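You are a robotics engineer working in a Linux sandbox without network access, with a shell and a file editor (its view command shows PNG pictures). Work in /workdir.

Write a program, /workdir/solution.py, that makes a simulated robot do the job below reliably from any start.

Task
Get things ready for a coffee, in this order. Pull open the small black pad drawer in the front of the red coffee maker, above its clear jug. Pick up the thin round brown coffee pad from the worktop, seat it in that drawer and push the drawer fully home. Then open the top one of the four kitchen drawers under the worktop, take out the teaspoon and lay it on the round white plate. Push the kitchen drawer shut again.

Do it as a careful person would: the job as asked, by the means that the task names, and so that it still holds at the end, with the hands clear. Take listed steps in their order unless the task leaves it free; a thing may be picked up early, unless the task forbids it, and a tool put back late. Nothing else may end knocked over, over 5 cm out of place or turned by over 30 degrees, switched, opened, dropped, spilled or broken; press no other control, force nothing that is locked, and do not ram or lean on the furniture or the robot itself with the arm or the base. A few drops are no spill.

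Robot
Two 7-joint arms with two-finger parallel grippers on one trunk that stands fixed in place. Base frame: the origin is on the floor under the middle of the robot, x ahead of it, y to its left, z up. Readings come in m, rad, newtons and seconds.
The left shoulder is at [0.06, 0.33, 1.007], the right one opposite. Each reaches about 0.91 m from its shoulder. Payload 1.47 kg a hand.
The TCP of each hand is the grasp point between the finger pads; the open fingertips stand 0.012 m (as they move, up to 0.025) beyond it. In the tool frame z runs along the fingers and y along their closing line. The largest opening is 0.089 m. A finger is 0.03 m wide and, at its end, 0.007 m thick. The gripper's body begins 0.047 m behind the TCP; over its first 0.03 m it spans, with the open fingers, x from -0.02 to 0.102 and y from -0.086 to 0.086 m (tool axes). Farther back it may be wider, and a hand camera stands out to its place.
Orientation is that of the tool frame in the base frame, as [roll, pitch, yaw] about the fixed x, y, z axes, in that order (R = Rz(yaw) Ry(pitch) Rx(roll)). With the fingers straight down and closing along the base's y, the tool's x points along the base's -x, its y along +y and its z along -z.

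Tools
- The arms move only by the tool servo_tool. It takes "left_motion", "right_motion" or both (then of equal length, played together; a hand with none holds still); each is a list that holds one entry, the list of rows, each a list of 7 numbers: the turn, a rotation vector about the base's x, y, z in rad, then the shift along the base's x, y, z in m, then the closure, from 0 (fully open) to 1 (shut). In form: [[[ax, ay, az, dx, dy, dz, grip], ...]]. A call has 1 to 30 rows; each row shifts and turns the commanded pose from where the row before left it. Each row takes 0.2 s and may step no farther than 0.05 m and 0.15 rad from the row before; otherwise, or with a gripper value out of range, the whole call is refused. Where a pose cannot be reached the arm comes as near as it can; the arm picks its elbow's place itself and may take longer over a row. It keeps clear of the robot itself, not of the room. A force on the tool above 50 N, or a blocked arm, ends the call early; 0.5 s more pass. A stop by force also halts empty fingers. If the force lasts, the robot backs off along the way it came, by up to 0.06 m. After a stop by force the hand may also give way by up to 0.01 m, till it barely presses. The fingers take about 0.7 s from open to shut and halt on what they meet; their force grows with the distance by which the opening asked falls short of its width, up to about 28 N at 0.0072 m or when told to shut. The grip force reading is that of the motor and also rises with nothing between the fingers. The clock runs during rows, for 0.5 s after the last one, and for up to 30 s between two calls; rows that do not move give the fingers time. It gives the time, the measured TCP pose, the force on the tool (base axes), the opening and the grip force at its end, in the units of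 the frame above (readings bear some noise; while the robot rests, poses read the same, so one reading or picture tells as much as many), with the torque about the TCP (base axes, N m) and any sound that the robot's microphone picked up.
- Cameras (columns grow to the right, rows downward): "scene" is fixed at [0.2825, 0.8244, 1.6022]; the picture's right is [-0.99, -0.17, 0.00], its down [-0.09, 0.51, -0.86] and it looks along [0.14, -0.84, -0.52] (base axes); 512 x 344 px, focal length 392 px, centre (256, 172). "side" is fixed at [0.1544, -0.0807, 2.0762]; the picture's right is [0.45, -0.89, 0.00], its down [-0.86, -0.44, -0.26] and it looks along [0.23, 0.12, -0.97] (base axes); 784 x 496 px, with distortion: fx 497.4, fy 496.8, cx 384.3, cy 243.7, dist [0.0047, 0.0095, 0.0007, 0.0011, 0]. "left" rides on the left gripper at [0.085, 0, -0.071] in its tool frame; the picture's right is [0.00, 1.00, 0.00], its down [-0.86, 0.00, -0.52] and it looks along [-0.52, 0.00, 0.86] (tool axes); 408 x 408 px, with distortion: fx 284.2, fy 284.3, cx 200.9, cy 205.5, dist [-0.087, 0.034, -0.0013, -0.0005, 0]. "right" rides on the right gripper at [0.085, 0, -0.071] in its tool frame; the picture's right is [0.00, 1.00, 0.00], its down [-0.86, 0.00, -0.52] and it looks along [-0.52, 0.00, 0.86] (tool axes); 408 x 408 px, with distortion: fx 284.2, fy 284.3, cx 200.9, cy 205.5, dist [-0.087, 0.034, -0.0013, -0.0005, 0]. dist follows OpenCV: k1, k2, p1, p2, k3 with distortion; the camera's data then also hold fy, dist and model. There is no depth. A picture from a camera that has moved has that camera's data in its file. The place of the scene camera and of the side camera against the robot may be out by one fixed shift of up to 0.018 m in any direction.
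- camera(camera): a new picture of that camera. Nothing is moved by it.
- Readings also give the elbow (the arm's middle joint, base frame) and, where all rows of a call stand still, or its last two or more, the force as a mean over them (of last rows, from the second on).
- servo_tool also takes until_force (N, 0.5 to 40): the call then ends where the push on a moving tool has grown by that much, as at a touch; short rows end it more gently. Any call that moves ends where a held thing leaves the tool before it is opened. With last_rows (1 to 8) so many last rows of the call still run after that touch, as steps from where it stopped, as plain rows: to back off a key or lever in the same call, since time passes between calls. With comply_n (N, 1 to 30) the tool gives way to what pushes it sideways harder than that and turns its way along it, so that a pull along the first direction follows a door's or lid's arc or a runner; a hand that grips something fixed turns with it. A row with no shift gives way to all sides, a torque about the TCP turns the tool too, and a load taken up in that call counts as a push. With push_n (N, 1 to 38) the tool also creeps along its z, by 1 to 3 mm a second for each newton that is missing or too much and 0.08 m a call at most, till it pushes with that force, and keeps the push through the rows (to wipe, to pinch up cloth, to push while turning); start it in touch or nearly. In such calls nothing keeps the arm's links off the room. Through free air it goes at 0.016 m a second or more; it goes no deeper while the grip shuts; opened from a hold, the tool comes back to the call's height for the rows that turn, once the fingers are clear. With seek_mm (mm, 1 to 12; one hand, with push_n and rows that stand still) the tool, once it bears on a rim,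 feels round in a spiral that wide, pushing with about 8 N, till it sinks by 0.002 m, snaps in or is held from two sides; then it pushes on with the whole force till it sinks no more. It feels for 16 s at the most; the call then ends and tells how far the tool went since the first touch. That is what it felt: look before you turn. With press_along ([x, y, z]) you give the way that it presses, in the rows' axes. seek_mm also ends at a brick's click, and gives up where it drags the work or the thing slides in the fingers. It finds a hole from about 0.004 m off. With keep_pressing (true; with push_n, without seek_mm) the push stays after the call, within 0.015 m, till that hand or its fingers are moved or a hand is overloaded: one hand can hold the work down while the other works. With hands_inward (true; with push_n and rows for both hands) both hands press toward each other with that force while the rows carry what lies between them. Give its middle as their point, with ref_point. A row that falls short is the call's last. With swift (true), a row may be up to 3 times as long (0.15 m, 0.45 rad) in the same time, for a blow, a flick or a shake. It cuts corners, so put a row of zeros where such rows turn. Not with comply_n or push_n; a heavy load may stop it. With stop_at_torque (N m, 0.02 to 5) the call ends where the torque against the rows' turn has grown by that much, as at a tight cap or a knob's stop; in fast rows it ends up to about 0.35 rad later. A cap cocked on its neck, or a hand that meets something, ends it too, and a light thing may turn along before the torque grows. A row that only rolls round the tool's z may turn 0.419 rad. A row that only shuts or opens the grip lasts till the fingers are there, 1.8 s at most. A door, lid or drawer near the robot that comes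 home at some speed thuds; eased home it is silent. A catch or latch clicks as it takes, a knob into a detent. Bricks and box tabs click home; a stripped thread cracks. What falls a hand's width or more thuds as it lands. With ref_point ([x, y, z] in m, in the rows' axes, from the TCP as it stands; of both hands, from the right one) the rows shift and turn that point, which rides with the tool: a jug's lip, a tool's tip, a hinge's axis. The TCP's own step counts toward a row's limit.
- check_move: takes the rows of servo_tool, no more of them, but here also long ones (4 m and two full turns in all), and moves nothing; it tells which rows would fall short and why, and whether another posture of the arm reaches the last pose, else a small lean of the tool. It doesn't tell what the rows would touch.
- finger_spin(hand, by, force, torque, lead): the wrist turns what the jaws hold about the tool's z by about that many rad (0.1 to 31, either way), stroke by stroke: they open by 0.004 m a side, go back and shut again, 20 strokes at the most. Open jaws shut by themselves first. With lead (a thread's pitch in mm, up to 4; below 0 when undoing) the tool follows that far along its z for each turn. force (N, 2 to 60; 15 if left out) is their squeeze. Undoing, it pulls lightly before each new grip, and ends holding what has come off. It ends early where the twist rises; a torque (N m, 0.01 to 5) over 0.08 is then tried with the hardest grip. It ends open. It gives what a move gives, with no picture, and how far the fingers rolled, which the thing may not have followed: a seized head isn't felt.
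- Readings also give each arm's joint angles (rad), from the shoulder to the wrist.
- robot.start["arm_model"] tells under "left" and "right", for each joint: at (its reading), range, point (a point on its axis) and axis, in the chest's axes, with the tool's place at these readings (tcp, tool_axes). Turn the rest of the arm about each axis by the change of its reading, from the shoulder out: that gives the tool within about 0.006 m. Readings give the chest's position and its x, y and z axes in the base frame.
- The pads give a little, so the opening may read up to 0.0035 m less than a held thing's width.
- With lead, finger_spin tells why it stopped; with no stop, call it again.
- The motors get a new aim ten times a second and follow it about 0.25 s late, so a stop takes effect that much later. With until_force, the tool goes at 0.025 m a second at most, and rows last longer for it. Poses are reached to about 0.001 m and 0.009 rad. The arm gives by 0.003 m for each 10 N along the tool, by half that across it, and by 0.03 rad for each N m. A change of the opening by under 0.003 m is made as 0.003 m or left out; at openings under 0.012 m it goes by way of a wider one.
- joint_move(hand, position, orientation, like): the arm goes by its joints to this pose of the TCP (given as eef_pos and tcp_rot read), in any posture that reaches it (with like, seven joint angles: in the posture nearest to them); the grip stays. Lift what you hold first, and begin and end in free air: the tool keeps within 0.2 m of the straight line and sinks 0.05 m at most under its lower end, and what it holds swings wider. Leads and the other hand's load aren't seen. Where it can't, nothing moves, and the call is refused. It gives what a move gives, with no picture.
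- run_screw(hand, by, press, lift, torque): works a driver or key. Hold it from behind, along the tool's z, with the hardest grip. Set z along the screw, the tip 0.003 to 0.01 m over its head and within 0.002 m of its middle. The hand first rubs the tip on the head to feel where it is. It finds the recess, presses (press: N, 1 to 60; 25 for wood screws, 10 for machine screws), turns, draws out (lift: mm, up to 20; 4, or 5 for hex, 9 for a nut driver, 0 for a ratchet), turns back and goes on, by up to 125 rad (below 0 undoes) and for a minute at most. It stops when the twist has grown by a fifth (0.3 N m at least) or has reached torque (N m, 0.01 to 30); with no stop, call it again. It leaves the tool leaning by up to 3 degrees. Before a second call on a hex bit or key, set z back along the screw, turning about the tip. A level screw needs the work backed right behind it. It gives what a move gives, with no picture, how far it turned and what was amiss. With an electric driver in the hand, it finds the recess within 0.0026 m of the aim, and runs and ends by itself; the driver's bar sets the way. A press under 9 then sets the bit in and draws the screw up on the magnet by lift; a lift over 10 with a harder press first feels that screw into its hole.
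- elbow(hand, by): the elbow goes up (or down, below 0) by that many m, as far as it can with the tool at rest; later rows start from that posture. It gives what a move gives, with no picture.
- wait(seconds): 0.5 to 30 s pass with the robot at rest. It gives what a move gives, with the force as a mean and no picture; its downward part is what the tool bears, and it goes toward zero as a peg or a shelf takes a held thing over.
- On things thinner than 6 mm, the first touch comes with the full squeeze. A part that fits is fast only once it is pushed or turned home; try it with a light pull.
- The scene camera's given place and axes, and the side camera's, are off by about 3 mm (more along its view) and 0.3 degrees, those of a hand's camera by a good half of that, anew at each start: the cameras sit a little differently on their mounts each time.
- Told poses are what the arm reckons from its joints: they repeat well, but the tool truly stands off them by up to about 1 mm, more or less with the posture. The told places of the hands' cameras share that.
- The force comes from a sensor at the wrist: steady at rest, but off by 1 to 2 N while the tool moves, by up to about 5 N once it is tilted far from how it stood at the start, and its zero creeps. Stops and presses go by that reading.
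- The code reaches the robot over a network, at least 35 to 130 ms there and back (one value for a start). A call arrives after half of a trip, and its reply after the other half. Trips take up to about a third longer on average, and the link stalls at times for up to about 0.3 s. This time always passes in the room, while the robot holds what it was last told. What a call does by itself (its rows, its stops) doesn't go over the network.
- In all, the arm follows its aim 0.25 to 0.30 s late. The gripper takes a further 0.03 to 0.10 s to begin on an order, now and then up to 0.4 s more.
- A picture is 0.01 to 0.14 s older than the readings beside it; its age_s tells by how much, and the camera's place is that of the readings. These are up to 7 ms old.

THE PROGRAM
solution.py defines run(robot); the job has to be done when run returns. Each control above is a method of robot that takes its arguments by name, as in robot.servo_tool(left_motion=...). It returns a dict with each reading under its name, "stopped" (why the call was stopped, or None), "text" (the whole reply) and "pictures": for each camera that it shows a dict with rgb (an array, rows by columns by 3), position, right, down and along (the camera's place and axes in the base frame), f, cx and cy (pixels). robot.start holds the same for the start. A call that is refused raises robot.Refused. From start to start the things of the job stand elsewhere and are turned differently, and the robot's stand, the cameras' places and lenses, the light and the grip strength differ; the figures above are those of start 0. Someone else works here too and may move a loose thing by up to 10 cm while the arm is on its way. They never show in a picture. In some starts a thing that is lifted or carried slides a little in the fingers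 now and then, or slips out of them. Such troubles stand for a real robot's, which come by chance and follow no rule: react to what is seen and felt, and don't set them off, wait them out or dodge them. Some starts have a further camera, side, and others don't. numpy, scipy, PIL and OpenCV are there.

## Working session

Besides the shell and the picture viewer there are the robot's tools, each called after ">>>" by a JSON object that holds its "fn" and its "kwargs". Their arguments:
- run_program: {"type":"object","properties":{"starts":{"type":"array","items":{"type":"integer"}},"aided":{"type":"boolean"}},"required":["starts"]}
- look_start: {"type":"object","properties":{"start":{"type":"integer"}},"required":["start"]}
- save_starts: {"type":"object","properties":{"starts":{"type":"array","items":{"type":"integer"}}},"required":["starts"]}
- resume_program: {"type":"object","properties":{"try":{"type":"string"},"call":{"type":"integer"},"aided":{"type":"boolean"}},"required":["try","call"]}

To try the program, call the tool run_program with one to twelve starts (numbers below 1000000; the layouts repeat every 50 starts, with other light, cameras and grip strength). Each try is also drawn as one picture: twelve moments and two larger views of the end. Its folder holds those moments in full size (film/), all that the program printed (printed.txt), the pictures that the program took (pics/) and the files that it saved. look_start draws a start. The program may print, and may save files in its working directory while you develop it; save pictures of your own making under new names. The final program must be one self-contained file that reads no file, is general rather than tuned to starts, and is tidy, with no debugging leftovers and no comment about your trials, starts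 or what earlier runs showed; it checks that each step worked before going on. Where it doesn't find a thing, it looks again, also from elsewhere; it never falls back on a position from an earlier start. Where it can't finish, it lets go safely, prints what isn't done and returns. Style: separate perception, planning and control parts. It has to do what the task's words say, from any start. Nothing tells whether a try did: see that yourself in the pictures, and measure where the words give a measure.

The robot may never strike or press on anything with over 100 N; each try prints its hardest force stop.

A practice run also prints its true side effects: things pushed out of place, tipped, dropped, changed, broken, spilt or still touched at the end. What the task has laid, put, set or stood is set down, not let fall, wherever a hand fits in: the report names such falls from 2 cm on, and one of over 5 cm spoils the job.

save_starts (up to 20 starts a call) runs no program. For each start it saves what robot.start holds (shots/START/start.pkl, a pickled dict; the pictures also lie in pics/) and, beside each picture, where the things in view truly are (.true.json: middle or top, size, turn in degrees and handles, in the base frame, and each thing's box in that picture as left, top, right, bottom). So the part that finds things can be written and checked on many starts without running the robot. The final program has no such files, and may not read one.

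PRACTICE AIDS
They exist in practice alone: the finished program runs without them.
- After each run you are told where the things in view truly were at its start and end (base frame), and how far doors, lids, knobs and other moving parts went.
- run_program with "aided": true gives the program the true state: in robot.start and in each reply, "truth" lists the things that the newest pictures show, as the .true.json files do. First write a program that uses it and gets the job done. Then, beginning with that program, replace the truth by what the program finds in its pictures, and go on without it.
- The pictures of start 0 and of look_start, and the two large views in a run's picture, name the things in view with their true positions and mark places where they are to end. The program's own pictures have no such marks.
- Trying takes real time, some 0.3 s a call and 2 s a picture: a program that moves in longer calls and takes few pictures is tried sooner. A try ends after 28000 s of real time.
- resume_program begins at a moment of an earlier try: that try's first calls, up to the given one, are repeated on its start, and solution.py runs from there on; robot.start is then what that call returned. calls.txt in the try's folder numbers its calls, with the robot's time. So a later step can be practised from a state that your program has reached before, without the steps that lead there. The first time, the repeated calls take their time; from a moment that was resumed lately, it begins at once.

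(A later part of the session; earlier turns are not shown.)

>>> {"fn": "run_program", "kwargs": {"starts": [1225,1226,1229,1231,1234,1237,1238,1239,1241,1242,1243,1245], "aided": true}}

```text
start 1225: the program ran to its end; ended at 382 s after 222 calls; force stops 0; side effects: none; picture: runs/067_start1225/film.png
truly, at the start (base frame, m): coffee maker pad drawer middle [0.714, 0.0, 1.09], slid to -0.0 (shut 0.0, open 0.115); coffee pad middle [0.527, 0.114, 0.915], turned -143.0 degrees; top cooker side unit drawer middle [0.675, 0.193, 0.778], slid to 0.0 (shut 0.0, open 0.475); plate 2h top [0.506, -0.22, 0.915], turned 83.0 degrees; tongs middle [0.495, -0.625, 0.925], turned 95.0 degrees; coffee pad dish middle [0.55, 0.25, 0.922], turned -90.0 degrees
truly, at the end (base frame, m): coffee maker pad drawer middle [0.714, 0.0, 1.09], slid to 0.0 (shut 0.0, open 0.115); coffee pad middle [0.724, -0.002, 1.089], turned -143.0 degrees; top cooker side unit drawer middle [0.675, 0.193, 0.778], slid to 0.0 (shut 0.0, open 0.475); teaspoon middle [0.515, -0.224, 0.927], turned -117.0 degrees; plate 2h top [0.506, -0.22, 0.915], turned 83.0 degrees
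truly, parts that move: coffee maker pad drawer slides from 0 (shut) to 115 (open) mm: -0 at the start, -0 to 110.3 on the way, 0 at the end; top cooker side unit drawer slides from 0 (shut) to 475 (open) mm: 0 at the start, 0 to 301.1 on the way, 0 at the end; toaster lever slides from 0 (shut) to 76 (open) mm: -0 at the start, -0 to -0 on the way, -0 at the end; coffee maker switch turns from -10 (shut) to 10 (open) degrees: -10 at the start, -10 to -10 on the way, -10 at the end; toaster browning dial turns from 0 (shut) to 250 (open) degrees: 100 at the start, 100 to 100 on the way, 100 at the end; coffee maker socket switch turns from -10 (shut) to 10 (open) degrees: 10 at the start, 10 to 10 on the way, 10 at the end; second cooker side unit drawer slides from 0 (shut) to 475 (open) mm: 0 at the start, 0 to 0 on the way, 0 at the end; egg boiler switch turns from -10 (shut) to 10 (open) degrees: -10 at the start, -10 to -10 on the way, -10 at the end
undone []

start 1226: the program ran to its end; ended at 345 s after 201 calls; force stops 0; side effects: none; picture: runs/067_start1226/film.png
truly, at the start (base frame, m): coffee maker pad drawer middle [0.764, -0.1, 1.09], slid to -0.0 (shut 0.0, open 0.115); coffee pad middle [0.697, 0.04, 0.915], turned 103.0 degrees; coffee basket top [0.775, -0.1, 1.083], turned -90.0 degrees; top cooker side unit drawer middle [0.725, 0.093, 0.778], slid to 0.0 (shut 0.0, open 0.475); plate 2h top [0.6, -0.27, 0.915], turned 0.0 degrees; plate middle [0.6, -0.27, 0.921], turned 0.0 degrees
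truly, at the end (base frame, m): coffee maker pad drawer middle [0.764, -0.1, 1.09], slid to 0.0 (shut 0.0, open 0.115); coffee pad middle [0.775, -0.102, 1.089], turned 123.0 degrees; top cooker side unit drawer middle [0.725, 0.093, 0.778], slid to 0.0 (shut 0.0, open 0.475); teaspoon middle [0.599, -0.269, 0.927], turned -30.0 degrees; plate 2h top [0.6, -0.27, 0.915], turned 0.0 degrees
truly, parts that move: coffee maker pad drawer slides from 0 (shut) to 115 (open) mm: -0 at the start, -0 to 111.2 on the way, 0 at the end; top cooker side unit drawer slides from 0 (shut) to 475 (open) mm: 0 at the start, 0 to 349.6 on the way, 0 at the end; egg boiler switch turns from -10 (shut) to 10 (open) degrees: -10 at the start, -10 to -10 on the way, -10 at the end; coffee maker switch turns from -10 (shut) to 10 (open) degrees: -10 at the start, -10 to -10 on the way, -10 at the end; coffee maker socket switch turns from -10 (shut) to 10 (open) degrees: 10 at the start, 10 to 10 on the way, 10 at the end; toaster browning dial turns from 0 (shut) to 250 (open) degrees: 100 at the start, 100 to 100 on the way, 100 at the end; toaster cancel button slides from 0 (shut) to 2 (open) mm: -0 at the start, -0 to -0 on the way, -0 at the end; toaster lever slides from 0 (shut) to 76 (open) mm: -0 at the start, -0 to -0 on the way, -0 at the end
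undone []

start 1229: the program ran to its end; ended at 434 s after 255 calls; force stops 0; side effects: none; picture: runs/067_start1229/film.png
truly, at the start (base frame, m): coffee maker pad drawer middle [0.714, -0.1, 1.09], slid to -0.0 (shut 0.0, open 0.115); coffee pad middle [0.489, 0.014, 0.915], turned -63.0 degrees; coffee basket top [0.725, -0.1, 1.083], turned -90.0 degrees; top cooker side unit drawer middle [0.675, 0.093, 0.778], slid to 0.0 (shut 0.0, open 0.475); plate 2h top [0.508, -0.325, 0.915], turned 89.0 degrees; plate middle [0.508, -0.325, 0.921], turned 89.0 degrees; coffee pad dish middle [0.55, 0.15, 0.922], turned -90.0 degrees
truly, at the end (base frame, m): coffee maker pad drawer middle [0.714, -0.099, 1.09], slid to 0.0 (shut 0.0, open 0.115); coffee pad middle [0.725, -0.099, 1.089], turned -64.0 degrees; top cooker side unit drawer middle [0.675, 0.093, 0.778], slid to 0.0 (shut 0.0, open 0.475); teaspoon middle [0.514, -0.329, 0.927], turned 59.0 degrees; plate 2h top [0.508, -0.325, 0.915], turned 89.0 degrees
truly, parts that move: coffee maker pad drawer slides from 0 (shut) to 115 (open) mm: -0 at the start, -0 to 110.7 on the way, 0 at the end; top cooker side unit drawer slides from 0 (shut) to 475 (open) mm: 0 at the start, 0 to 300.1 on the way, 0 at the end; egg boiler switch turns from -10 (shut) to 10 (open) degrees: -10 at the start, -10 to -10 on the way, -10 at the end; coffee maker switch turns from -10 (shut) to 10 (open) degrees: -10 at the start, -10 to -10 on the way, -10 at the end; coffee maker socket switch turns from -10 (shut) to 10 (open) degrees: 10 at the start, 10 to 10 on the way, 10 at the end; toaster browning dial turns from 0 (shut) to 250 (open) degrees: 100 at the start, 100 to 100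 on the way, 100 at the end; second cooker side unit drawer slides from 0 (shut) to 475 (open) mm: 0 at the start, 0 to 0 on the way, 0 at the end; toaster lever slides from 0 (shut) to 76 (open) mm: -0 at the start, -0 to -0 on the way, -0 at the end
Trying to seat the coffee pad in its drawer: the pad is no longer where it was.
undone []

start 1231: the program ran to its end; ended at 352 s after 206 calls; force stops 0; side effects: none; picture: runs/067_start1231/film.png
truly, at the start (base frame, m): coffee maker pad drawer middle [0.764, -0.1, 1.09], slid to -0.0 (shut 0.0, open 0.115); coffee pad middle [0.621, 0.003, 0.915], turned -17.0 degrees; coffee basket top [0.775, -0.1, 1.083], turned -90.0 degrees; top cooker side unit drawer middle [0.725, 0.093, 0.778], slid to 0.0 (shut 0.0, open 0.475); plate 2h top [0.6, -0.27, 0.915], turned 0.0 degrees
truly, at the end (base frame, m): coffee maker pad drawer middle [0.764, -0.099, 1.09], slid to 0.0 (shut 0.0, open 0.115); coffee pad middle [0.775, -0.096, 1.089], turned -16.0 degrees; top cooker side unit drawer middle [0.725, 0.093, 0.778], slid to 0.0 (shut 0.0, open 0.475); teaspoon middle [0.593, -0.269, 0.926], turned -20.0 degrees; plate 2h top [0.599, -0.27, 0.915], turned 0.0 degrees
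truly, parts that move: coffee maker pad drawer slides from 0 (shut) to 115 (open) mm: -0 at the start, -0 to 109.4 on the way, 0 at the end; top cooker side unit drawer slides from 0 (shut) to 475 (open) mm: 0 at the start, 0 to 350.9 on the way, 0 at the end; egg boiler switch turns from -10 (shut) to 10 (open) degrees: -10 at the start, -10 to -10 on the way, -10 at the end; coffee maker switch turns from -10 (shut) to 10 (open) degrees: -10 at the start, -10 to -10 on the way, -10 at the end; coffee maker socket switch turns from -10 (shut) to 10 (open) degrees: 10 at the start, 10 to 10 on the way, 10 at the end; toaster browning dial turns from 0 (shut) to 250 (open) degrees: 100 at the start, 100 to 100 on the way, 100 at the end; toaster lever slides from 0 (shut) to 76 (open) mm: -0 at the start, -0 to -0 on the way, -0 at the end; second cooker side unit drawer slides from 0 (shut) to 475 (open) mm: 0 at the start, 0 to 0 on the way, 0 at the end
undone []

start 1234: the program ran to its end; ended at 421 s after 242 calls; force stops 0; side effects: none; picture: runs/067_start1234/film.png
truly, at the start (base frame, m): coffee maker pad drawer middle [0.764, -0.1, 1.09], slid to -0.0 (shut 0.0, open 0.115); coffee pad middle [0.632, 0.014, 0.915], turned -164.0 degrees; coffee basket top [0.775, -0.1, 1.083], turned -90.0 degrees; top cooker side unit drawer middle [0.725, 0.093, 0.778], slid to 0.0 (shut 0.0, open 0.475); plate 2h top [0.572, -0.195, 0.915], turned 88.0 degrees
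truly, at the end (base frame, m): coffee maker pad drawer middle [0.764, -0.1, 1.09], slid to 0.0 (shut 0.0, open 0.115); coffee pad middle [0.776, -0.102, 1.089], turned -168.0 degrees; top cooker side unit drawer middle [0.725, 0.093, 0.778], slid to 0.0 (shut 0.0, open 0.475); teaspoon middle [0.577, -0.194, 0.926], turned -20.0 degrees; plate 2h top [0.572, -0.195, 0.915], turned 88.0 degrees
truly, parts that move: coffee maker pad drawer slides from 0 (shut) to 115 (open) mm: -0 at the start, -0 to 111.8 on the way, 0 at the end; top cooker side unit drawer slides from 0 (shut) to 475 (open) mm: 0 at the start, 0 to 346.3 on the way, 0 at the end; egg boiler switch turns from -10 (shut) to 10 (open) degrees: -10 at the start, -10 to -10 on the way, -10 at the end; coffee maker switch turns from -10 (shut) to 10 (open) degrees: -10 at the start, -10 to -10 on the way, -10 at the end; coffee maker socket switch turns from -10 (shut) to 10 (open) degrees: 10 at the start, 10 to 10 on the way, 10 at the end; toaster browning dial turns from 0 (shut) to 250 (open) degrees: 100 at the start, 100 to 100 on the way, 100 at the end; toaster cancel button slides from 0 (shut) to 2 (open) mm: -0 at the start, -0 to -0 on the way, -0 at the end; toaster lever slides from 0 (shut) to 76 (open) mm: -0 at the start, -0 to -0 on the way, -0 at the end
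Trying to seat the coffee pad in its drawer: the pad is no longer where it was.
undone []

start 1237: the program ran to its end; ended at 422 s after 237 calls; force stops 0; side effects: none; picture: runs/067_start1237/film.png
truly, at the start (base frame, m): coffee maker pad drawer middle [0.714, -0.05, 1.09], slid to -0.0 (shut 0.0, open 0.115); coffee pad middle [0.485, 0.077, 0.915], turned 142.0 degrees; coffee basket top [0.725, -0.05, 1.083], turned -90.0 degrees; top cooker side unit drawer middle [0.675, 0.143, 0.778], slid to 0.0 (shut 0.0, open 0.475); plate 2h top [0.514, -0.257, 0.915], turned -7.0 degrees; plate middle [0.514, -0.257, 0.921], turned -7.0 degrees; coffee pad dish middle [0.55, 0.2, 0.922], turned -90.0 degrees
truly, at the end (base frame, m): coffee maker pad drawer middle [0.714, -0.051, 1.09], slid to 0.0 (shut 0.0, open 0.115); coffee pad middle [0.722, -0.052, 1.089], turned 97.0 degrees; top cooker side unit drawer middle [0.675, 0.143, 0.778], slid to 0.0 (shut 0.0, open 0.475); teaspoon middle [0.515, -0.257, 0.927], turned 43.0 degrees; plate 2h top [0.514, -0.257, 0.915], turned -7.0 degrees
truly, parts that move: coffee maker pad drawer slides from 0 (shut) to 115 (open) mm: -0 at the start, -0 to 110.7 on the way, 0 at the end; top cooker side unit drawer slides from 0 (shut) to 475 (open) mm: 0 at the start, 0 to 300.4 on the way, 0 at the end; coffee maker switch turns from -10 (shut) to 10 (open) degrees: -10 at the start, -10 to -10 on the way, -10 at the end; toaster browning dial turns from 0 (shut) to 250 (open) degrees: 100 at the start, 100 to 100 on the way, 100 at the end; toaster lever slides from 0 (shut) to 76 (open) mm: -0 at the start, -0 to -0 on the way, -0 at the end; coffee maker socket switch turns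 from -10 (shut) to 10 (open) degrees: 10 at the start, 10 to 10 on the way, 10 at the end; second cooker side unit drawer slides from 0 (shut) to 475 (open) mm: 0 at the start, 0 to 0 on the way, 0 at the end; toaster cancel button slides from 0 (shut) to 2 (open) mm: -0 at the start, -0 to -0 on the way, -0 at the end
undone []

start 1238: the program ran to its end; ended at 424 s after 240 calls; force stops 0; side effects: none; picture: runs/067_start1238/film.png
truly, at the start (base frame, m): coffee maker pad drawer middle [0.764, -0.05, 1.09], slid to -0.0 (shut 0.0, open 0.115); coffee pad middle [0.543, 0.063, 0.915], turned 54.0 degrees; coffee basket top [0.775, -0.05, 1.083], turned -90.0 degrees; top cooker side unit drawer middle [0.725, 0.143, 0.778], slid to 0.0 (shut 0.0, open 0.475); plate 2h top [0.555, -0.292, 0.915], turned -2.0 degrees
truly, at the end (base frame, m): coffee maker pad drawer middle [0.763, -0.049, 1.09], slid to 0.0 (shut 0.0, open 0.115); coffee pad middle [0.771, -0.049, 1.089], turned 53.0 degrees; top cooker side unit drawer middle [0.725, 0.143, 0.778], slid to 0.0 (shut 0.0, open 0.475); teaspoon middle [0.552, -0.289, 0.927], turned 149.0 degrees; plate 2h top [0.555, -0.292, 0.915], turned -2.0 degrees
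truly, parts that move: coffee maker pad drawer slides from 0 (shut) to 115 (open) mm: -0 at the start, -0 to 109.9 on the way, 0 at the end; top cooker side unit drawer slides from 0 (shut) to 475 (open) mm: 0 at the start, 0 to 348.7 on the way, 0 at the end; egg boiler switch turns from -10 (shut) to 10 (open) degrees: -10 at the start, -10 to -10 on the way, -10 at the end; coffee maker switch turns from -10 (shut) to 10 (open) degrees: -10 at the start, -10 to -10 on the way, -10 at the end; toaster browning dial turns from 0 (shut) to 250 (open) degrees: 100 at the start, 100 to 100 on the way, 100 at the end; toaster lever slides from 0 (shut) to 76 (open) mm: -0 at the start, -0 to -0 on the way, -0 at the end; coffee maker socket switch turns from -10 (shut) to 10 (open) degrees: 10 at the start, 10 to 10 on the way, 10 at the end; second cooker side unit drawer slides from 0 (shut) to 475 (open) mm: 0 at the start, 0 to 0 on the way, 0 at the end
undone []

start 1239: the program ran to its end; ended at 374 s after 204 calls; force stops 0; side effects: none; picture: runs/067_start1239/film.png
truly, at the start (base frame, m): coffee maker pad drawer middle [0.764, -0.05, 1.09], slid to -0.0 (shut 0.0, open 0.115); coffee pad middle [0.543, 0.084, 0.915], turned -137.0 degrees; coffee basket top [0.775, -0.05, 1.083], turned -90.0 degrees; top cooker side unit drawer middle [0.725, 0.143, 0.778], slid to 0.0 (shut 0.0, open 0.475); plate 2h top [0.557, -0.088, 0.915], turned 92.0 degrees; plate middle [0.557, -0.088, 0.921], turned 92.0 degrees
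truly, at the end (base frame, m): coffee maker pad drawer middle [0.763, -0.049, 1.09], slid to 0.0 (shut 0.0, open 0.115); coffee pad middle [0.774, -0.05, 1.089], turned 155.0 degrees; top cooker side unit drawer middle [0.725, 0.143, 0.778], slid to 0.0 (shut 0.0, open 0.475); teaspoon middle [0.551, -0.086, 0.926], turned 42.0 degrees; plate 2h top [0.557, -0.088, 0.915], turned 92.0 degrees
truly, parts that move: coffee maker pad drawer slides from 0 (shut) to 115 (open) mm: -0 at the start, -0 to 109.9 on the way, 0 at the end; top cooker side unit drawer slides from 0 (shut) to 475 (open) mm: 0 at the start, 0 to 350.1 on the way, 0 at the end; egg boiler switch turns from -10 (shut) to 10 (open) degrees: -10 at the start, -10 to -10 on the way, -10 at the end; coffee maker switch turns from -10 (shut) to 10 (open) degrees: -10 at the start, -10 to -10 on the way, -10 at the end; coffee maker socket switch turns from -10 (shut) to 10 (open) degrees: 10 at the start, 10 to 10 on the way, 10 at the end; toaster browning dial turns from 0 (shut) to 250 (open) degrees: 100 at the start, 100 to 100 on the way, 100 at the end; toaster lever slides from 0 (shut) to 76 (open) mm: -0 at the start, -0 to -0 on the way, -0 at the end; second cooker side unit drawer slides from 0 (shut) to 475 (open) mm: 0 at the start, 0 to 0 on the way, 0 at the end
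undone []

start 1241: the program ran to its end; ended at 363 s after 208 calls; force stops 0; side effects: none; picture: runs/067_start1241/film.png
truly, at the start (base frame, m): coffee maker pad drawer middle [0.814, -0.1, 1.09], slid to -0.0 (shut 0.0, open 0.115); coffee pad middle [0.586, 0.016, 0.915], turned 85.0 degrees; coffee basket top [0.825, -0.1, 1.083], turned -90.0 degrees; top cooker side unit drawer middle [0.775, 0.093, 0.778], slid to 0.0 (shut 0.0, open 0.475); plate 2h top [0.615, -0.362, 0.915], turned 178.0 degrees
truly, at the end (base frame, m): coffee maker pad drawer middle [0.813, -0.098, 1.09], slid to 0.0 (shut 0.0, open 0.115); coffee pad middle [0.823, -0.096, 1.089], turned 84.0 degrees; top cooker side unit drawer middle [0.775, 0.093, 0.778], slid to 0.0 (shut 0.0, open 0.475); teaspoon middle [0.612, -0.362, 0.927], turned -74.0 degrees; plate 2h top [0.615, -0.362, 0.915], turned 178.0 degrees
truly, parts that move: coffee maker pad drawer slides from 0 (shut) to 115 (open) mm: -0 at the start, -0 to 111.2 on the way, 0 at the end; top cooker side unit drawer slides from 0 (shut) to 475 (open) mm: 0 at the start, 0 to 397.9 on the way, 0 at the end; toaster lever slides from 0 (shut) to 76 (open) mm: -0 at the start, -0 to -0 on the way, -0 at the end; toaster browning dial turns from 0 (shut) to 250 (open) degrees: 100 at the start, 100 to 100 on the way, 100 at the end; toaster cancel button slides from 0 (shut) to 2 (open) mm: -0 at the start, -0 to -0 on the way, -0 at the end; coffee maker switch turns from -10 (shut) to 10 (open) degrees: -10 at the start, -10 to -10 on the way, -10 at the end; coffee maker socket switch turns from -10 (shut) to 10 (open) degrees: 10 at the start, 10 to 10 on the way, 10 at the end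; second cooker side unit drawer slides from 0 (shut) to 475 (open) mm: 0 at the start, 0 to 0 on the way, 0 at the end
undone []

start 1242: the program ran to its end; ended at 752 s after 430 calls; force stops 0; side effects: none; picture: runs/067_start1242/film.png
truly, at the start (base frame, m): coffee maker pad drawer middle [0.714, -0.05, 1.09], slid to -0.0 (shut 0.0, open 0.115); coffee pad middle [0.505, 0.082, 0.915], turned 50.0 degrees; coffee basket top [0.725, -0.05, 1.083], turned -90.0 degrees; top cooker side unit drawer middle [0.675, 0.143, 0.778], slid to 0.0 (shut 0.0, open 0.475); plate 2h top [0.55, -0.22, 0.915], turned 0.0 degrees; coffee pad dish middle [0.55, 0.2, 0.922], turned -90.0 degrees
truly, at the end (base frame, m): coffee maker pad drawer middle [0.714, -0.049, 1.09], slid to 0.0 (shut 0.0, open 0.115); coffee pad middle [0.727, -0.047, 1.089], turned 97.0 degrees; top cooker side unit drawer middle [0.675, 0.143, 0.778], slid to 0.0 (shut 0.0, open 0.475); teaspoon middle [0.738, -0.316, 0.917], turned 164.0 degrees; plate 2h top [0.549, -0.22, 0.915], turned 0.0 degrees
truly, parts that move: coffee maker pad drawer slides from 0 (shut) to 115 (open) mm: -0 at the start, -0 to 110.9 on the way, 0 at the end; top cooker side unit drawer slides from 0 (shut) to 475 (open) mm: 0 at the start, 0 to 298.4 on the way, 0 at the end; egg boiler switch turns from -10 (shut) to 10 (open) degrees: -10 at the start, -10 to -10 on the way, -10 at the end; coffee maker switch turns from -10 (shut) to 10 (open) degrees: -10 at the start, -10 to -10 on the way, -10 at the end; coffee maker socket switch turns from -10 (shut) to 10 (open) degrees: 10 at the start, 10 to 10 on the way, 10 at the end; toaster browning dial turns from 0 (shut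) to 250 (open) degrees: 100 at the start, 100 to 100 on the way, 100 at the end; second cooker side unit drawer slides from 0 (shut) to 475 (open) mm: 0 at the start, 0 to 0 on the way, 0 at the end; toaster lever slides from 0 (shut) to 76 (open) mm: -0 at the start, -0 to -0 on the way, -0 at the end
Trying to lay the teaspoon on the plate: no hand has room to get at the teaspoon.
Trying to lay the teaspoon on the plate: no hand has room to get at the teaspoon.
Trying to lay the teaspoon on the plate: no hand has room to get at the teaspoon.
Trying to lay the teaspoon on the plate: no hand has room to get at the teaspoon.
Trying to lay the teaspoon on the plate: no hand has room to get at the teaspoon.
Trying to lay the teaspoon on the plate: no hand has room to get at the teaspoon.
Trying to lay the teaspoon on the plate: no hand has room to get at the teaspoon.
Trying to lay the teaspoon on the plate: no hand has room to get at the teaspoon.
Trying to lay the teaspoon on the plate: no hand has room to get at the teaspoon.
Trying to lay the teaspoon on the plate: no hand has room to get at the teaspoon.
Trying to lay the teaspoon on the plate: no hand has room to get at the teaspoon.
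Trying to lay the teaspoon on the plate: no hand has room to get at the teaspoon.
Trying to lay the teaspoon on the plate: no hand has room to get at the teaspoon.
undone ['lay the teaspoon on the plate']

start 1243: the program ran to its end; ended at 353 s after 214 calls; force stops 0; side effects: none; picture: runs/067_start1243/film.png
truly, at the start (base frame, m): coffee maker pad drawer middle [0.814, -0.05, 1.09], slid to -0.0 (shut 0.0, open 0.115); coffee pad middle [0.693, 0.061, 0.915], turned 6.0 degrees; coffee basket top [0.825, -0.05, 1.083], turned -90.0 degrees; top cooker side unit drawer middle [0.775, 0.143, 0.778], slid to 0.0 (shut 0.0, open 0.475); plate 2h top [0.624, -0.238, 0.915], turned -88.0 degrees
truly, at the end (base frame, m): coffee maker pad drawer middle [0.814, -0.051, 1.09], slid to 0.0 (shut 0.0, open 0.115); coffee pad middle [0.827, -0.05, 1.089], turned 7.0 degrees; top cooker side unit drawer middle [0.775, 0.143, 0.778], slid to 0.0 (shut 0.0, open 0.475); teaspoon middle [0.62, -0.231, 0.925], turned 138.0 degrees; plate 2h top [0.624, -0.238, 0.915], turned -88.0 degrees
truly, parts that move: coffee maker pad drawer slides from 0 (shut) to 115 (open) mm: -0 at the start, -0 to 112.4 on the way, 0 at the end; top cooker side unit drawer slides from 0 (shut) to 475 (open) mm: 0 at the start, 0 to 399.8 on the way, 0 at the end; coffee maker switch turns from -10 (shut) to 10 (open) degrees: -10 at the start, -10 to -10 on the way, -10 at the end; toaster browning dial turns from 0 (shut) to 250 (open) degrees: 100 at the start, 100 to 100 on the way, 100 at the end; coffee maker socket switch turns from -10 (shut) to 10 (open) degrees: 10 at the start, 10 to 10 on the way, 10 at the end; toaster lever slides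 from 0 (shut) to 76 (open) mm: -0 at the start, -0 to -0 on the way, -0 at the end; second cooker side unit drawer slides from 0 (shut) to 475 (open) mm: 0 at the start, 0 to 0 on the way, 0 at the end; egg boiler switch turns from -10 (shut) to 10 (open) degrees: -10 at the start, -10 to -10 on the way, -10 at the end
undone []

start 1245: the program ran to its end; ended at 357 s after 201 calls; force stops 0; side effects: none; picture: runs/067_start1245/film.png
truly, at the start (base frame, m): coffee maker pad drawer middle [0.764, -0.1, 1.09], slid to -0.0 (shut 0.0, open 0.115); coffee pad middle [0.549, 0.01, 0.915], turned -104.0 degrees; coffee basket top [0.775, -0.1, 1.083], turned -90.0 degrees; top cooker side unit drawer middle [0.725, 0.093, 0.778], slid to 0.0 (shut 0.0, open 0.475); plate 2h top [0.565, -0.288, 0.915], turned -15.0 degrees; plate middle [0.565, -0.288, 0.921], turned -15.0 degrees
truly, at the end (base frame, m): coffee maker pad drawer middle [0.763, -0.099, 1.09], slid to 0.0 (shut 0.0, open 0.115); coffee pad middle [0.774, -0.096, 1.089], turned -103.0 degrees; top cooker side unit drawer middle [0.725, 0.093, 0.778], slid to 0.0 (shut 0.0, open 0.475); teaspoon middle [0.564, -0.29, 0.926], turned 77.0 degrees; plate 2h top [0.565, -0.288, 0.915], turned -15.0 degrees
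truly, parts that move: coffee maker pad drawer slides from 0 (shut) to 115 (open) mm: -0 at the start, -0 to 109.8 on the way, 0 at the end; top cooker side unit drawer slides from 0 (shut) to 475 (open) mm: 0 at the start, 0 to 349.2 on the way, 0 at the end; egg boiler switch turns from -10 (shut) to 10 (open) degrees: -10 at the start, -10 to -10 on the way, -10 at the end; coffee maker switch turns from -10 (shut) to 10 (open) degrees: -10 at the start, -10 to -10 on the way, -10 at the end; coffee maker socket switch turns from -10 (shut) to 10 (open) degrees: 10 at the start, 10 to 10 on the way, 10 at the end; toaster browning dial turns from 0 (shut) to 250 (open) degrees: 100 at the start, 100 to 100 on the way, 100 at the end; second cooker side unit drawer slides from 0 (shut) to 475 (open) mm: 0 at the start, 0 to 0 on the way, 0 at the end; toaster lever slides from 0 (shut) to 76 (open) mm: -0 at the start, -0 to -0 on the way, -0 at the end
undone []
```

```bash
cd /workdir; sed -n '/STEP lay the teaspoon on the plate 1 /,/STEP lay the teaspoon on the plate 4/p' runs/067_start1242/log.txt | grep -vE "view |score" | cut -c1-150 | head -60
```

```text
STEP lay the teaspoon on the plate 1 t 168.8
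  PLATE err [1, 2, 1] None
     set_width r t 200.0 p [271, 32, 1013] F [0.0, 0.0, -0.3] w 0.0887 
  SPOON err ([2, 1, -7], 1) spoon [75, 18, -30] yaw -149 tilt 0 out 298
     set_width r t 232.1 p [179, 82, 954] F [0.2, 0.2, -0.3] w 0.0448 
     slide r t 237.0 p [179, 82, 875] F [0.3, 0.1, -0.2] w 0.0448 
     set_width r t 238.3 p [179, 82, 875] F [0.7, 0.3, -0.3] w 0.018 
     clamp r t 239.1 p [179, 82, 875] F [1.0, -0.1, 0.0] w 0.018 
     slide r t 242.6 p [275, 82, 875] F [-0.9, -0.6, -0.4] w 0.018 
     jog r t 250.9 p [274, 81, 874] F [-1.0, -3.7, -0.5] w 0.018 
     slide r t 254.4 p [180, 81, 874] F [1.6, -5.7, -0.4] w 0.018 
     set_width r t 256.1 p [181, 81, 874] F [0.4, 0.0, -0.5] w 0.0448 
  JOG 164 out 296
CHECK False
STEP lay the teaspoon on the plate 2 t 258.2
  PLATE err [1, 2, 1] None
     set_width r t 283.6 p [309, 158, 926] F [0.2, 0.1, -0.5] w 0.0887 
  SPOON err ([4, 1, -7], 0) spoon [-37, 27, -30] yaw -155 tilt 18 out 296
  SPOON err ([5, 1, -7], -1) spoon [-37, 27, -30] yaw -155 tilt 18 out 296
     set_width r t 301.9 p [355, 165, 979] F [0.3, 0.3, -0.7] w 0.0259 
  PLAN right Pinch [-0.012, -0.524, 0.0, 3.142, 0.0, 0.0] 0.73 free 25 cpu 52
     descend r t 312.5 p [384, 165, 807] F [0.3, 0.3, -0.6] w 0.0259 
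     feel r t 315.6 p [394, 168, 789] F [0.3, 0.0, -0.2] w 0.0259 FELT
     set_width r t 316.9 p [394, 168, 789] F [0.1, 0.1, -0.1] w 0.0068 
     ascend r t 327.4 p [356, 165, 978] F [0.4, 0.2, -0.7] w 0.0068 
     carry_spoon r t 332.9 p [558, -221, 1019] F [0.3, 0.0, -0.7] w 0.0068 
  PLATEBELOW err [205, 23, 1] 9
  PLATEBELOW err [185, -93, 1] 9
     feel r t 341.5 p [742, -316, 956] F [0.6, 0.1, -0.6] w 0.0068 
     feel r t 344.4 p [743, -315, 940] F [0.5, 0.2, 0.2] w 0.0068 FELT
     set_width r t 345.5 p [743, -316, 940] F [0.1, 0.0, -0.3] w 0.0259 
     set_width r t 352.0 p [497, -239, 1115] F [0.2, 0.1, -0.8] w 0.0887 
  PLATE err [-3, 0, 1] None
CHECK False
STEP lay the teaspoon on the plate 3 t 352.8
  PLATE err [-3, -1, 1] None
  SPOON err ([0, -2, -6], 0) spoon [313, -456, 120] yaw 164 tilt 5 out 296
  PLATE err [1, 2, 1] None
CHECK False
STEP lay the teaspoon on the plate 4 t 391.4
```

View /workdir/runs/067_start1242/film.png

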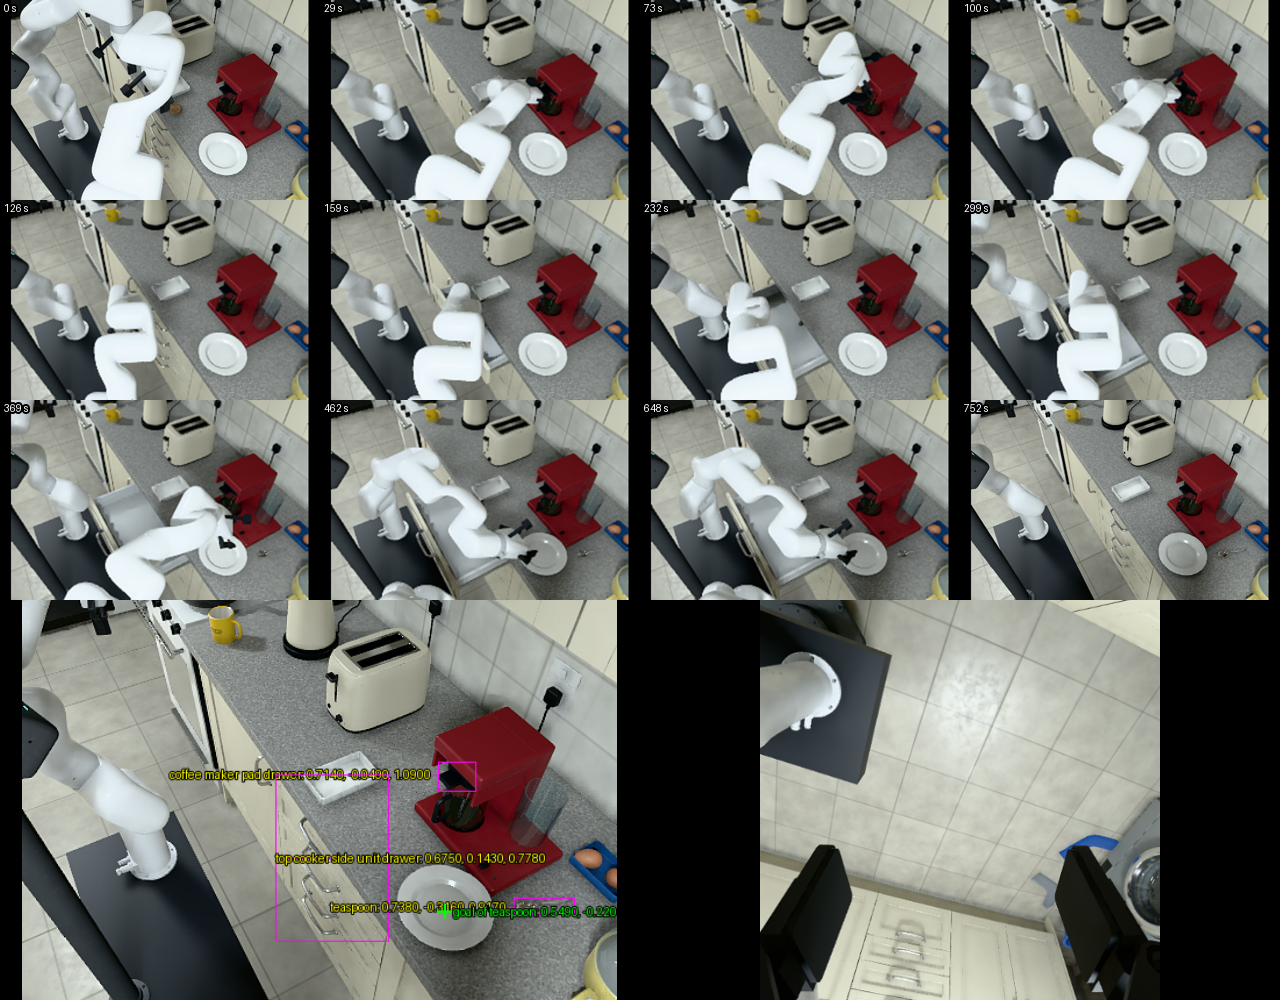

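```bash
cd /workdir && ls && wc -l src/*.py && cat src/f_scout.py
```

```text
__pycache__
dev
old
pics
runs
shots
solution.py
src
start0
view
   138 src/a_geometry.py
   117 src/b_shapes.py
   484 src/c_perception.py
   178 src/d_planning.py
   290 src/d_scene.py
   153 src/d_spoon.py
   228 src/e_control.py
   214 src/f_scout.py
   351 src/g_job.py
  2153 total


# ======================================================================================
# Looking: where to point the cameras, and what to conclude from their pictures
# ======================================================================================

def around(reach):
    return [(-reach, reach)] * 2


class Scout:
    """Finds things roughly in wide views and then exactly from near, and keeps the scene up to date."""
    WORKTOP = (0.0, 0.45), (-0.9, 0.9)
    NEARBY = around(0.12)  # a loose thing may have been moved meanwhile
    HINT, SURE = 0.11, 0.21  # scores of a match with the spoon's shape

    def __init__(self, mover, pictures):
        self.mover, self.arms, self.scene = mover, mover.arms, mover.scene
        self.fixed = [camera for camera in pictures if camera not in HANDS]
        self.wide = [self.arms.seen(camera, pictures[camera]) for camera in (*HANDS, *self.fixed)]
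        self.last_seen = {}

    def look(self, frame, target, *eyes):
        view = self.mover.view(frame.to_base(target), frame.to_base(eyes))
        if view is None:
            raise Trouble("no hand gets to where its camera has to look from")
        return view

    def surveys(self):
        """Sets of wide views: those at hand, and then new ones from other places along the worktop."""
        yield self.wide
        kitchen = self.scene.kitchen
        for places in ((-0.2, 0.2), (0.45, 0.0, -0.45)):
            self.mover.park_both()
            views = [self.arms.view(camera) for camera in self.fixed]
            for y in np.add(places, kitchen.to_local(BASE.origin)[1]):
                eyes = kitchen.to_base([(-0.22, y, 0.4), (-0.28, y, 0.33)])
                views.append(self.mover.view(kitchen.to_base((0.08, y, 0)), eyes))
            self.wide = [view for view in views[::-1] if view]
            yield self.wide

    def seek(self, name, spot, confirm):
        """Try where a thing was last seen, then the places that spot(views) gives, till confirm(place) finds it."""
        def places():
            yield self.last_seen.get(name)
            for views in self.surveys():
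                yield from spot(views)

        for place in places():
            with suppress(Trouble):
                if place is not None and (found := confirm(place)) is not None:
                    self.last_seen[name] = found
                    return found
        raise Trouble(f"the {name} is nowhere to be seen")

    def worktop(self):
        """Find the worktop's edge from where the hands start. It has to leave room for the robot's stand."""
        for tilt, shift in ((0, -0.06), (-25, 0.06), (50, -0.06)):
            pairs = []
            for hand in HANDS:
                position, axes = self.arms.pose(hand)
                first = Pose(position, turn("y", rad(tilt)) @ axes)
                pairs.append([self.arms.view_from(hand, pose) for pose in (first, first.shifted((shift, 0, 0)))])
            kitchen = find_worktop(pairs)
            if kitchen and kitchen.to_local(block(STAND[0].low, STAND[0].high, 0.0))[:, 0].max() < 0.06:
                self.scene.kitchen = refine_edge([view for pair in pairs for view in pair], kitchen)
                return self.mover.park_both()
        raise Trouble("the worktop is nowhere to be seen")

    def maker(self):
        """Find the coffee maker, and how far its basket is out."""
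        def confirm(maker):
            self.scene.maker = maker
            views = [self.look(maker, (-0.05, -0.02, 0.13), (-0.36, y, 0.34), (-0.42, y, 0.3)) for y in (-0.08, 0.08)]
            maker = find_maker(views, kitchen)
            maker = maker and refine_maker(views, maker)
            basket = maker and find_basket(views[-1], maker)
            if basket:
                self.scene.maker, self.scene.basket_out = maker, -maker.to_local(basket.origin)[0]
                self.scene.kitchen = kitchen.moved(kitchen.to_local(maker.origin) * UP)
                return maker
            return None

        kitchen = self.scene.kitchen
        self.seek("coffee maker", lambda views: [find_maker(views, kitchen)], confirm)

    def basket(self):
        """Look into the basket from near; gives where the pad lies in or on it, or None."""
        for aside in (0.0, 0.06):
            maker = self.scene.maker
            eyes = (-0.245, aside, 0.38), (-0.3, aside, 0.36), (-0.36, aside, 0.34)
            view = self.look(maker, (-0.1, 0, BASKET_FLOOR), *eyes)
            if basket := find_basket(view, maker):
                x, y, _ = maker.to_local(basket.origin)
                self.scene.maker, self.scene.basket_out = maker.moved((0, y, 0)), -x
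                inside = view.within(basket.to_base(block(*BASKET_BOWL, 0.0)))
                return find_pad(inside, basket.moved(BASKET_FLOOR * UP), around(0.03), 0.25)
            self.maker()
        raise Trouble("the pad drawer is not to be seen")

    def on_worktop(self, point):
        return Frame(np.append(point[:2], self.scene.kitchen.origin[2]), self.scene.kitchen.heading)

    def past_plate(self, view):
        """The view without the plate, under whose rim a part of the pad may lie."""
        return view if self.scene.plate is None else view.without(self.on_worktop(self.scene.plate).to_base(PLATE_BODY))

    def pad(self):
        """The point under the pad, and points on the rims of the things round it."""
        def spot(wide):
            return (find_pad(view, kitchen, self.WORKTOP, 0.55) for view in wide)

        def confirm(point):
            place = self.on_worktop(point)
            eyes = clear_eyes(place, place.to_base(PAD_BODY), self.scene.screens(place.origin))
            views.append(self.look(place, (0, 0, 0), *eyes))
            found = find_pad(views[-1], place, self.NEARBY, 0.45)
            return find_pad(self.past_plate(views[-1]), place, self.NEARBY, 0.45) if found is None else found

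        views, kitchen = [], self.scene.kitchen
        pad = self.seek("coffee pad", spot, confirm)
        rims = find_rims(views[-1], kitchen, pad + PAD_BODY, self.scene.basket_boxes())
        return pad, np.vstack([rims, self.scene.plate_top(pad)])

    def propped_pad(self):
        """The pad's pose and the rims round it if it leans or lies on something near where it was; else None."""
        place = self.on_worktop(self.last_seen["coffee pad"])
        eyes = partial(clear_eyes, place, place.to_base(PAD_BODY), self.scene.screens(place.origin))
        with suppress(Trouble):
            views = [self.look(place, (0, 0, 0), *eyes(side * np.array([60, 85, 35]))) for side in (1, -1)]
            fits = [find_fallen_pad(seen, place, self.NEARBY) for seen in (views, list(map(self.past_plate, views)))]
            bodies = [pad.carry(CENTRED_PAD) for pad in fits if pad]
            if fits[0] and all(place.to_local(body)[:, 2].max() > PAD_THICKNESS + 0.014 for body in bodies):
                return fits[0], find_rims(views[0], self.scene.kitchen, bodies[0], self.scene.basket_boxes())
        return None

    def pad_ahead(self, hand, pad):
        """The pad's place as the hand that is about to take it sees it, if it can; or None."""
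        if hand in self.mover.dazzled:
            return pad
        return find_pad(self.arms.view(hand), self.on_worktop(pad), self.NEARBY, 0.4)

    def plate(self):
        """Find the plate; gives the spoon's frame if that lies on it."""
        def spot(wide):
            return (find_plate(view, self.scene.kitchen, self.WORKTOP, 0.55) for view in wide)

        def confirm(place):
            views.append(self.look(self.on_worktop(place), (0, 0, 0), (-0.12, 0, 0.29), (-0.22, 0, 0.3)))
            return find_plate(views[-1], self.on_worktop(place), self.NEARBY, 0.5)

        views = []
        plate = self.on_worktop(self.seek("plate", spot, confirm)).moved(PLATE_FLOOR * UP)
        self.scene.plate = plate.origin
        inside = views[-1].within(plate.to_base(PLATE_BODY * (0.95, 0.95, 1)))
        return find_spoon([inside], plate, around(0.15), [], self.SURE)

    def plate_below(self, hand):
        """The plate's middle as the hand over it sees it, or else as a fixed camera does."""
        for camera in (hand, *self.fixed):
            middle = find_plate(self.arms.view(camera), self.on_worktop(self.scene.plate), self.NEARBY, 0.4)
            if middle is not None:
                return middle + PLATE_FLOOR * UP
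        raise Trouble("the plate is no longer where it was")

    def handle_views(self, handle):
        return [self.look(handle, (0, 0, 0), (-0.12, 0, 0.28), (-0.16, 0, 0.28)),
                self.look(handle, (0, 0, -0.02), (-0.2, 0, 0.1), (-0.2, 0, 0.15), (-0.13, 0, 0.15))]

    def handle(self):
        """Find the handle of the top drawer, which is shut."""
        self.scene.handle = self.seek("top drawer", lambda views: [find_handle(views, self.scene.kitchen)],
                                      lambda handle: refine_handle(self.handle_views(handle), handle))
        self.scene.kitchen = self.scene.handle.moved((0.002, 0, BAR_DEPTH))

    def drawer(self):
        """See how far the kitchen drawer is out."""
        handle = find_drawer(self.handle_views(self.scene.drawer()), self.scene.handle)
        if handle is None:
            raise Trouble("the drawer's handle is not to be seen")
        self.scene.drawer_out = -self.scene.handle.to_local(handle.origin)[0]

    def spoon_near(self, spoon, least):
        """The spoon's frame from a near view that would show all of it if it lay there, or None."""
        place, screens = Frame(spoon.origin, self.scene.kitchen.heading), self.scene.screens(spoon.origin)
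        with suppress(Trouble):
            view = self.look(place, (0, 0, 0), *clear_eyes(place, spoon.to_base(SPOON_OUTLINE), screens))
            return find_spoon([view], place, self.scene.spans(place.origin, 0.15), screens, least)
        return None

    def glimpses(self, expected):
        """Frames at which the spoon may lie: where it is expected, on the drawer's floor, and near the plate."""
        scene = self.scene
        yield expected
        floor = scene.handle.moved(TRAY_FLOOR * UP)
        front = max(-0.27, TRAY_FRONT - scene.drawer_out)
        for middle, height in ((front / 2 + 0.02, 0.337), (0.12, 0.2)):
            with suppress(Trouble):
                views = [self.look(floor, (middle, y, 0), (front, y, height), (front + 0.05, y, height))
                         for y in (-0.11, 0.11)]
                yield find_spoon(views, floor, scene.spans(floor.origin, 1.0), scene.screens(floor.origin), self.HINT)
        for aside in (0.12, -0.12) if expected else ():
            y = scene.kitchen.to_local(scene.plate)[1] + aside
            yield self.spoon_near(scene.kitchen.moved((0.1, y, 0)), self.HINT)

    def spoon(self, expected):
        """The spoon's frame, or None."""
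        for place in filter(None, self.glimpses(expected)):
            spoon = self.spoon_near(place, self.SURE)
            if spoon and np.linalg.norm(spoon.origin - place.origin) > 0.04:
                spoon = self.spoon_near(spoon, self.SURE)
            if spoon:
                return spoon
        return None
```

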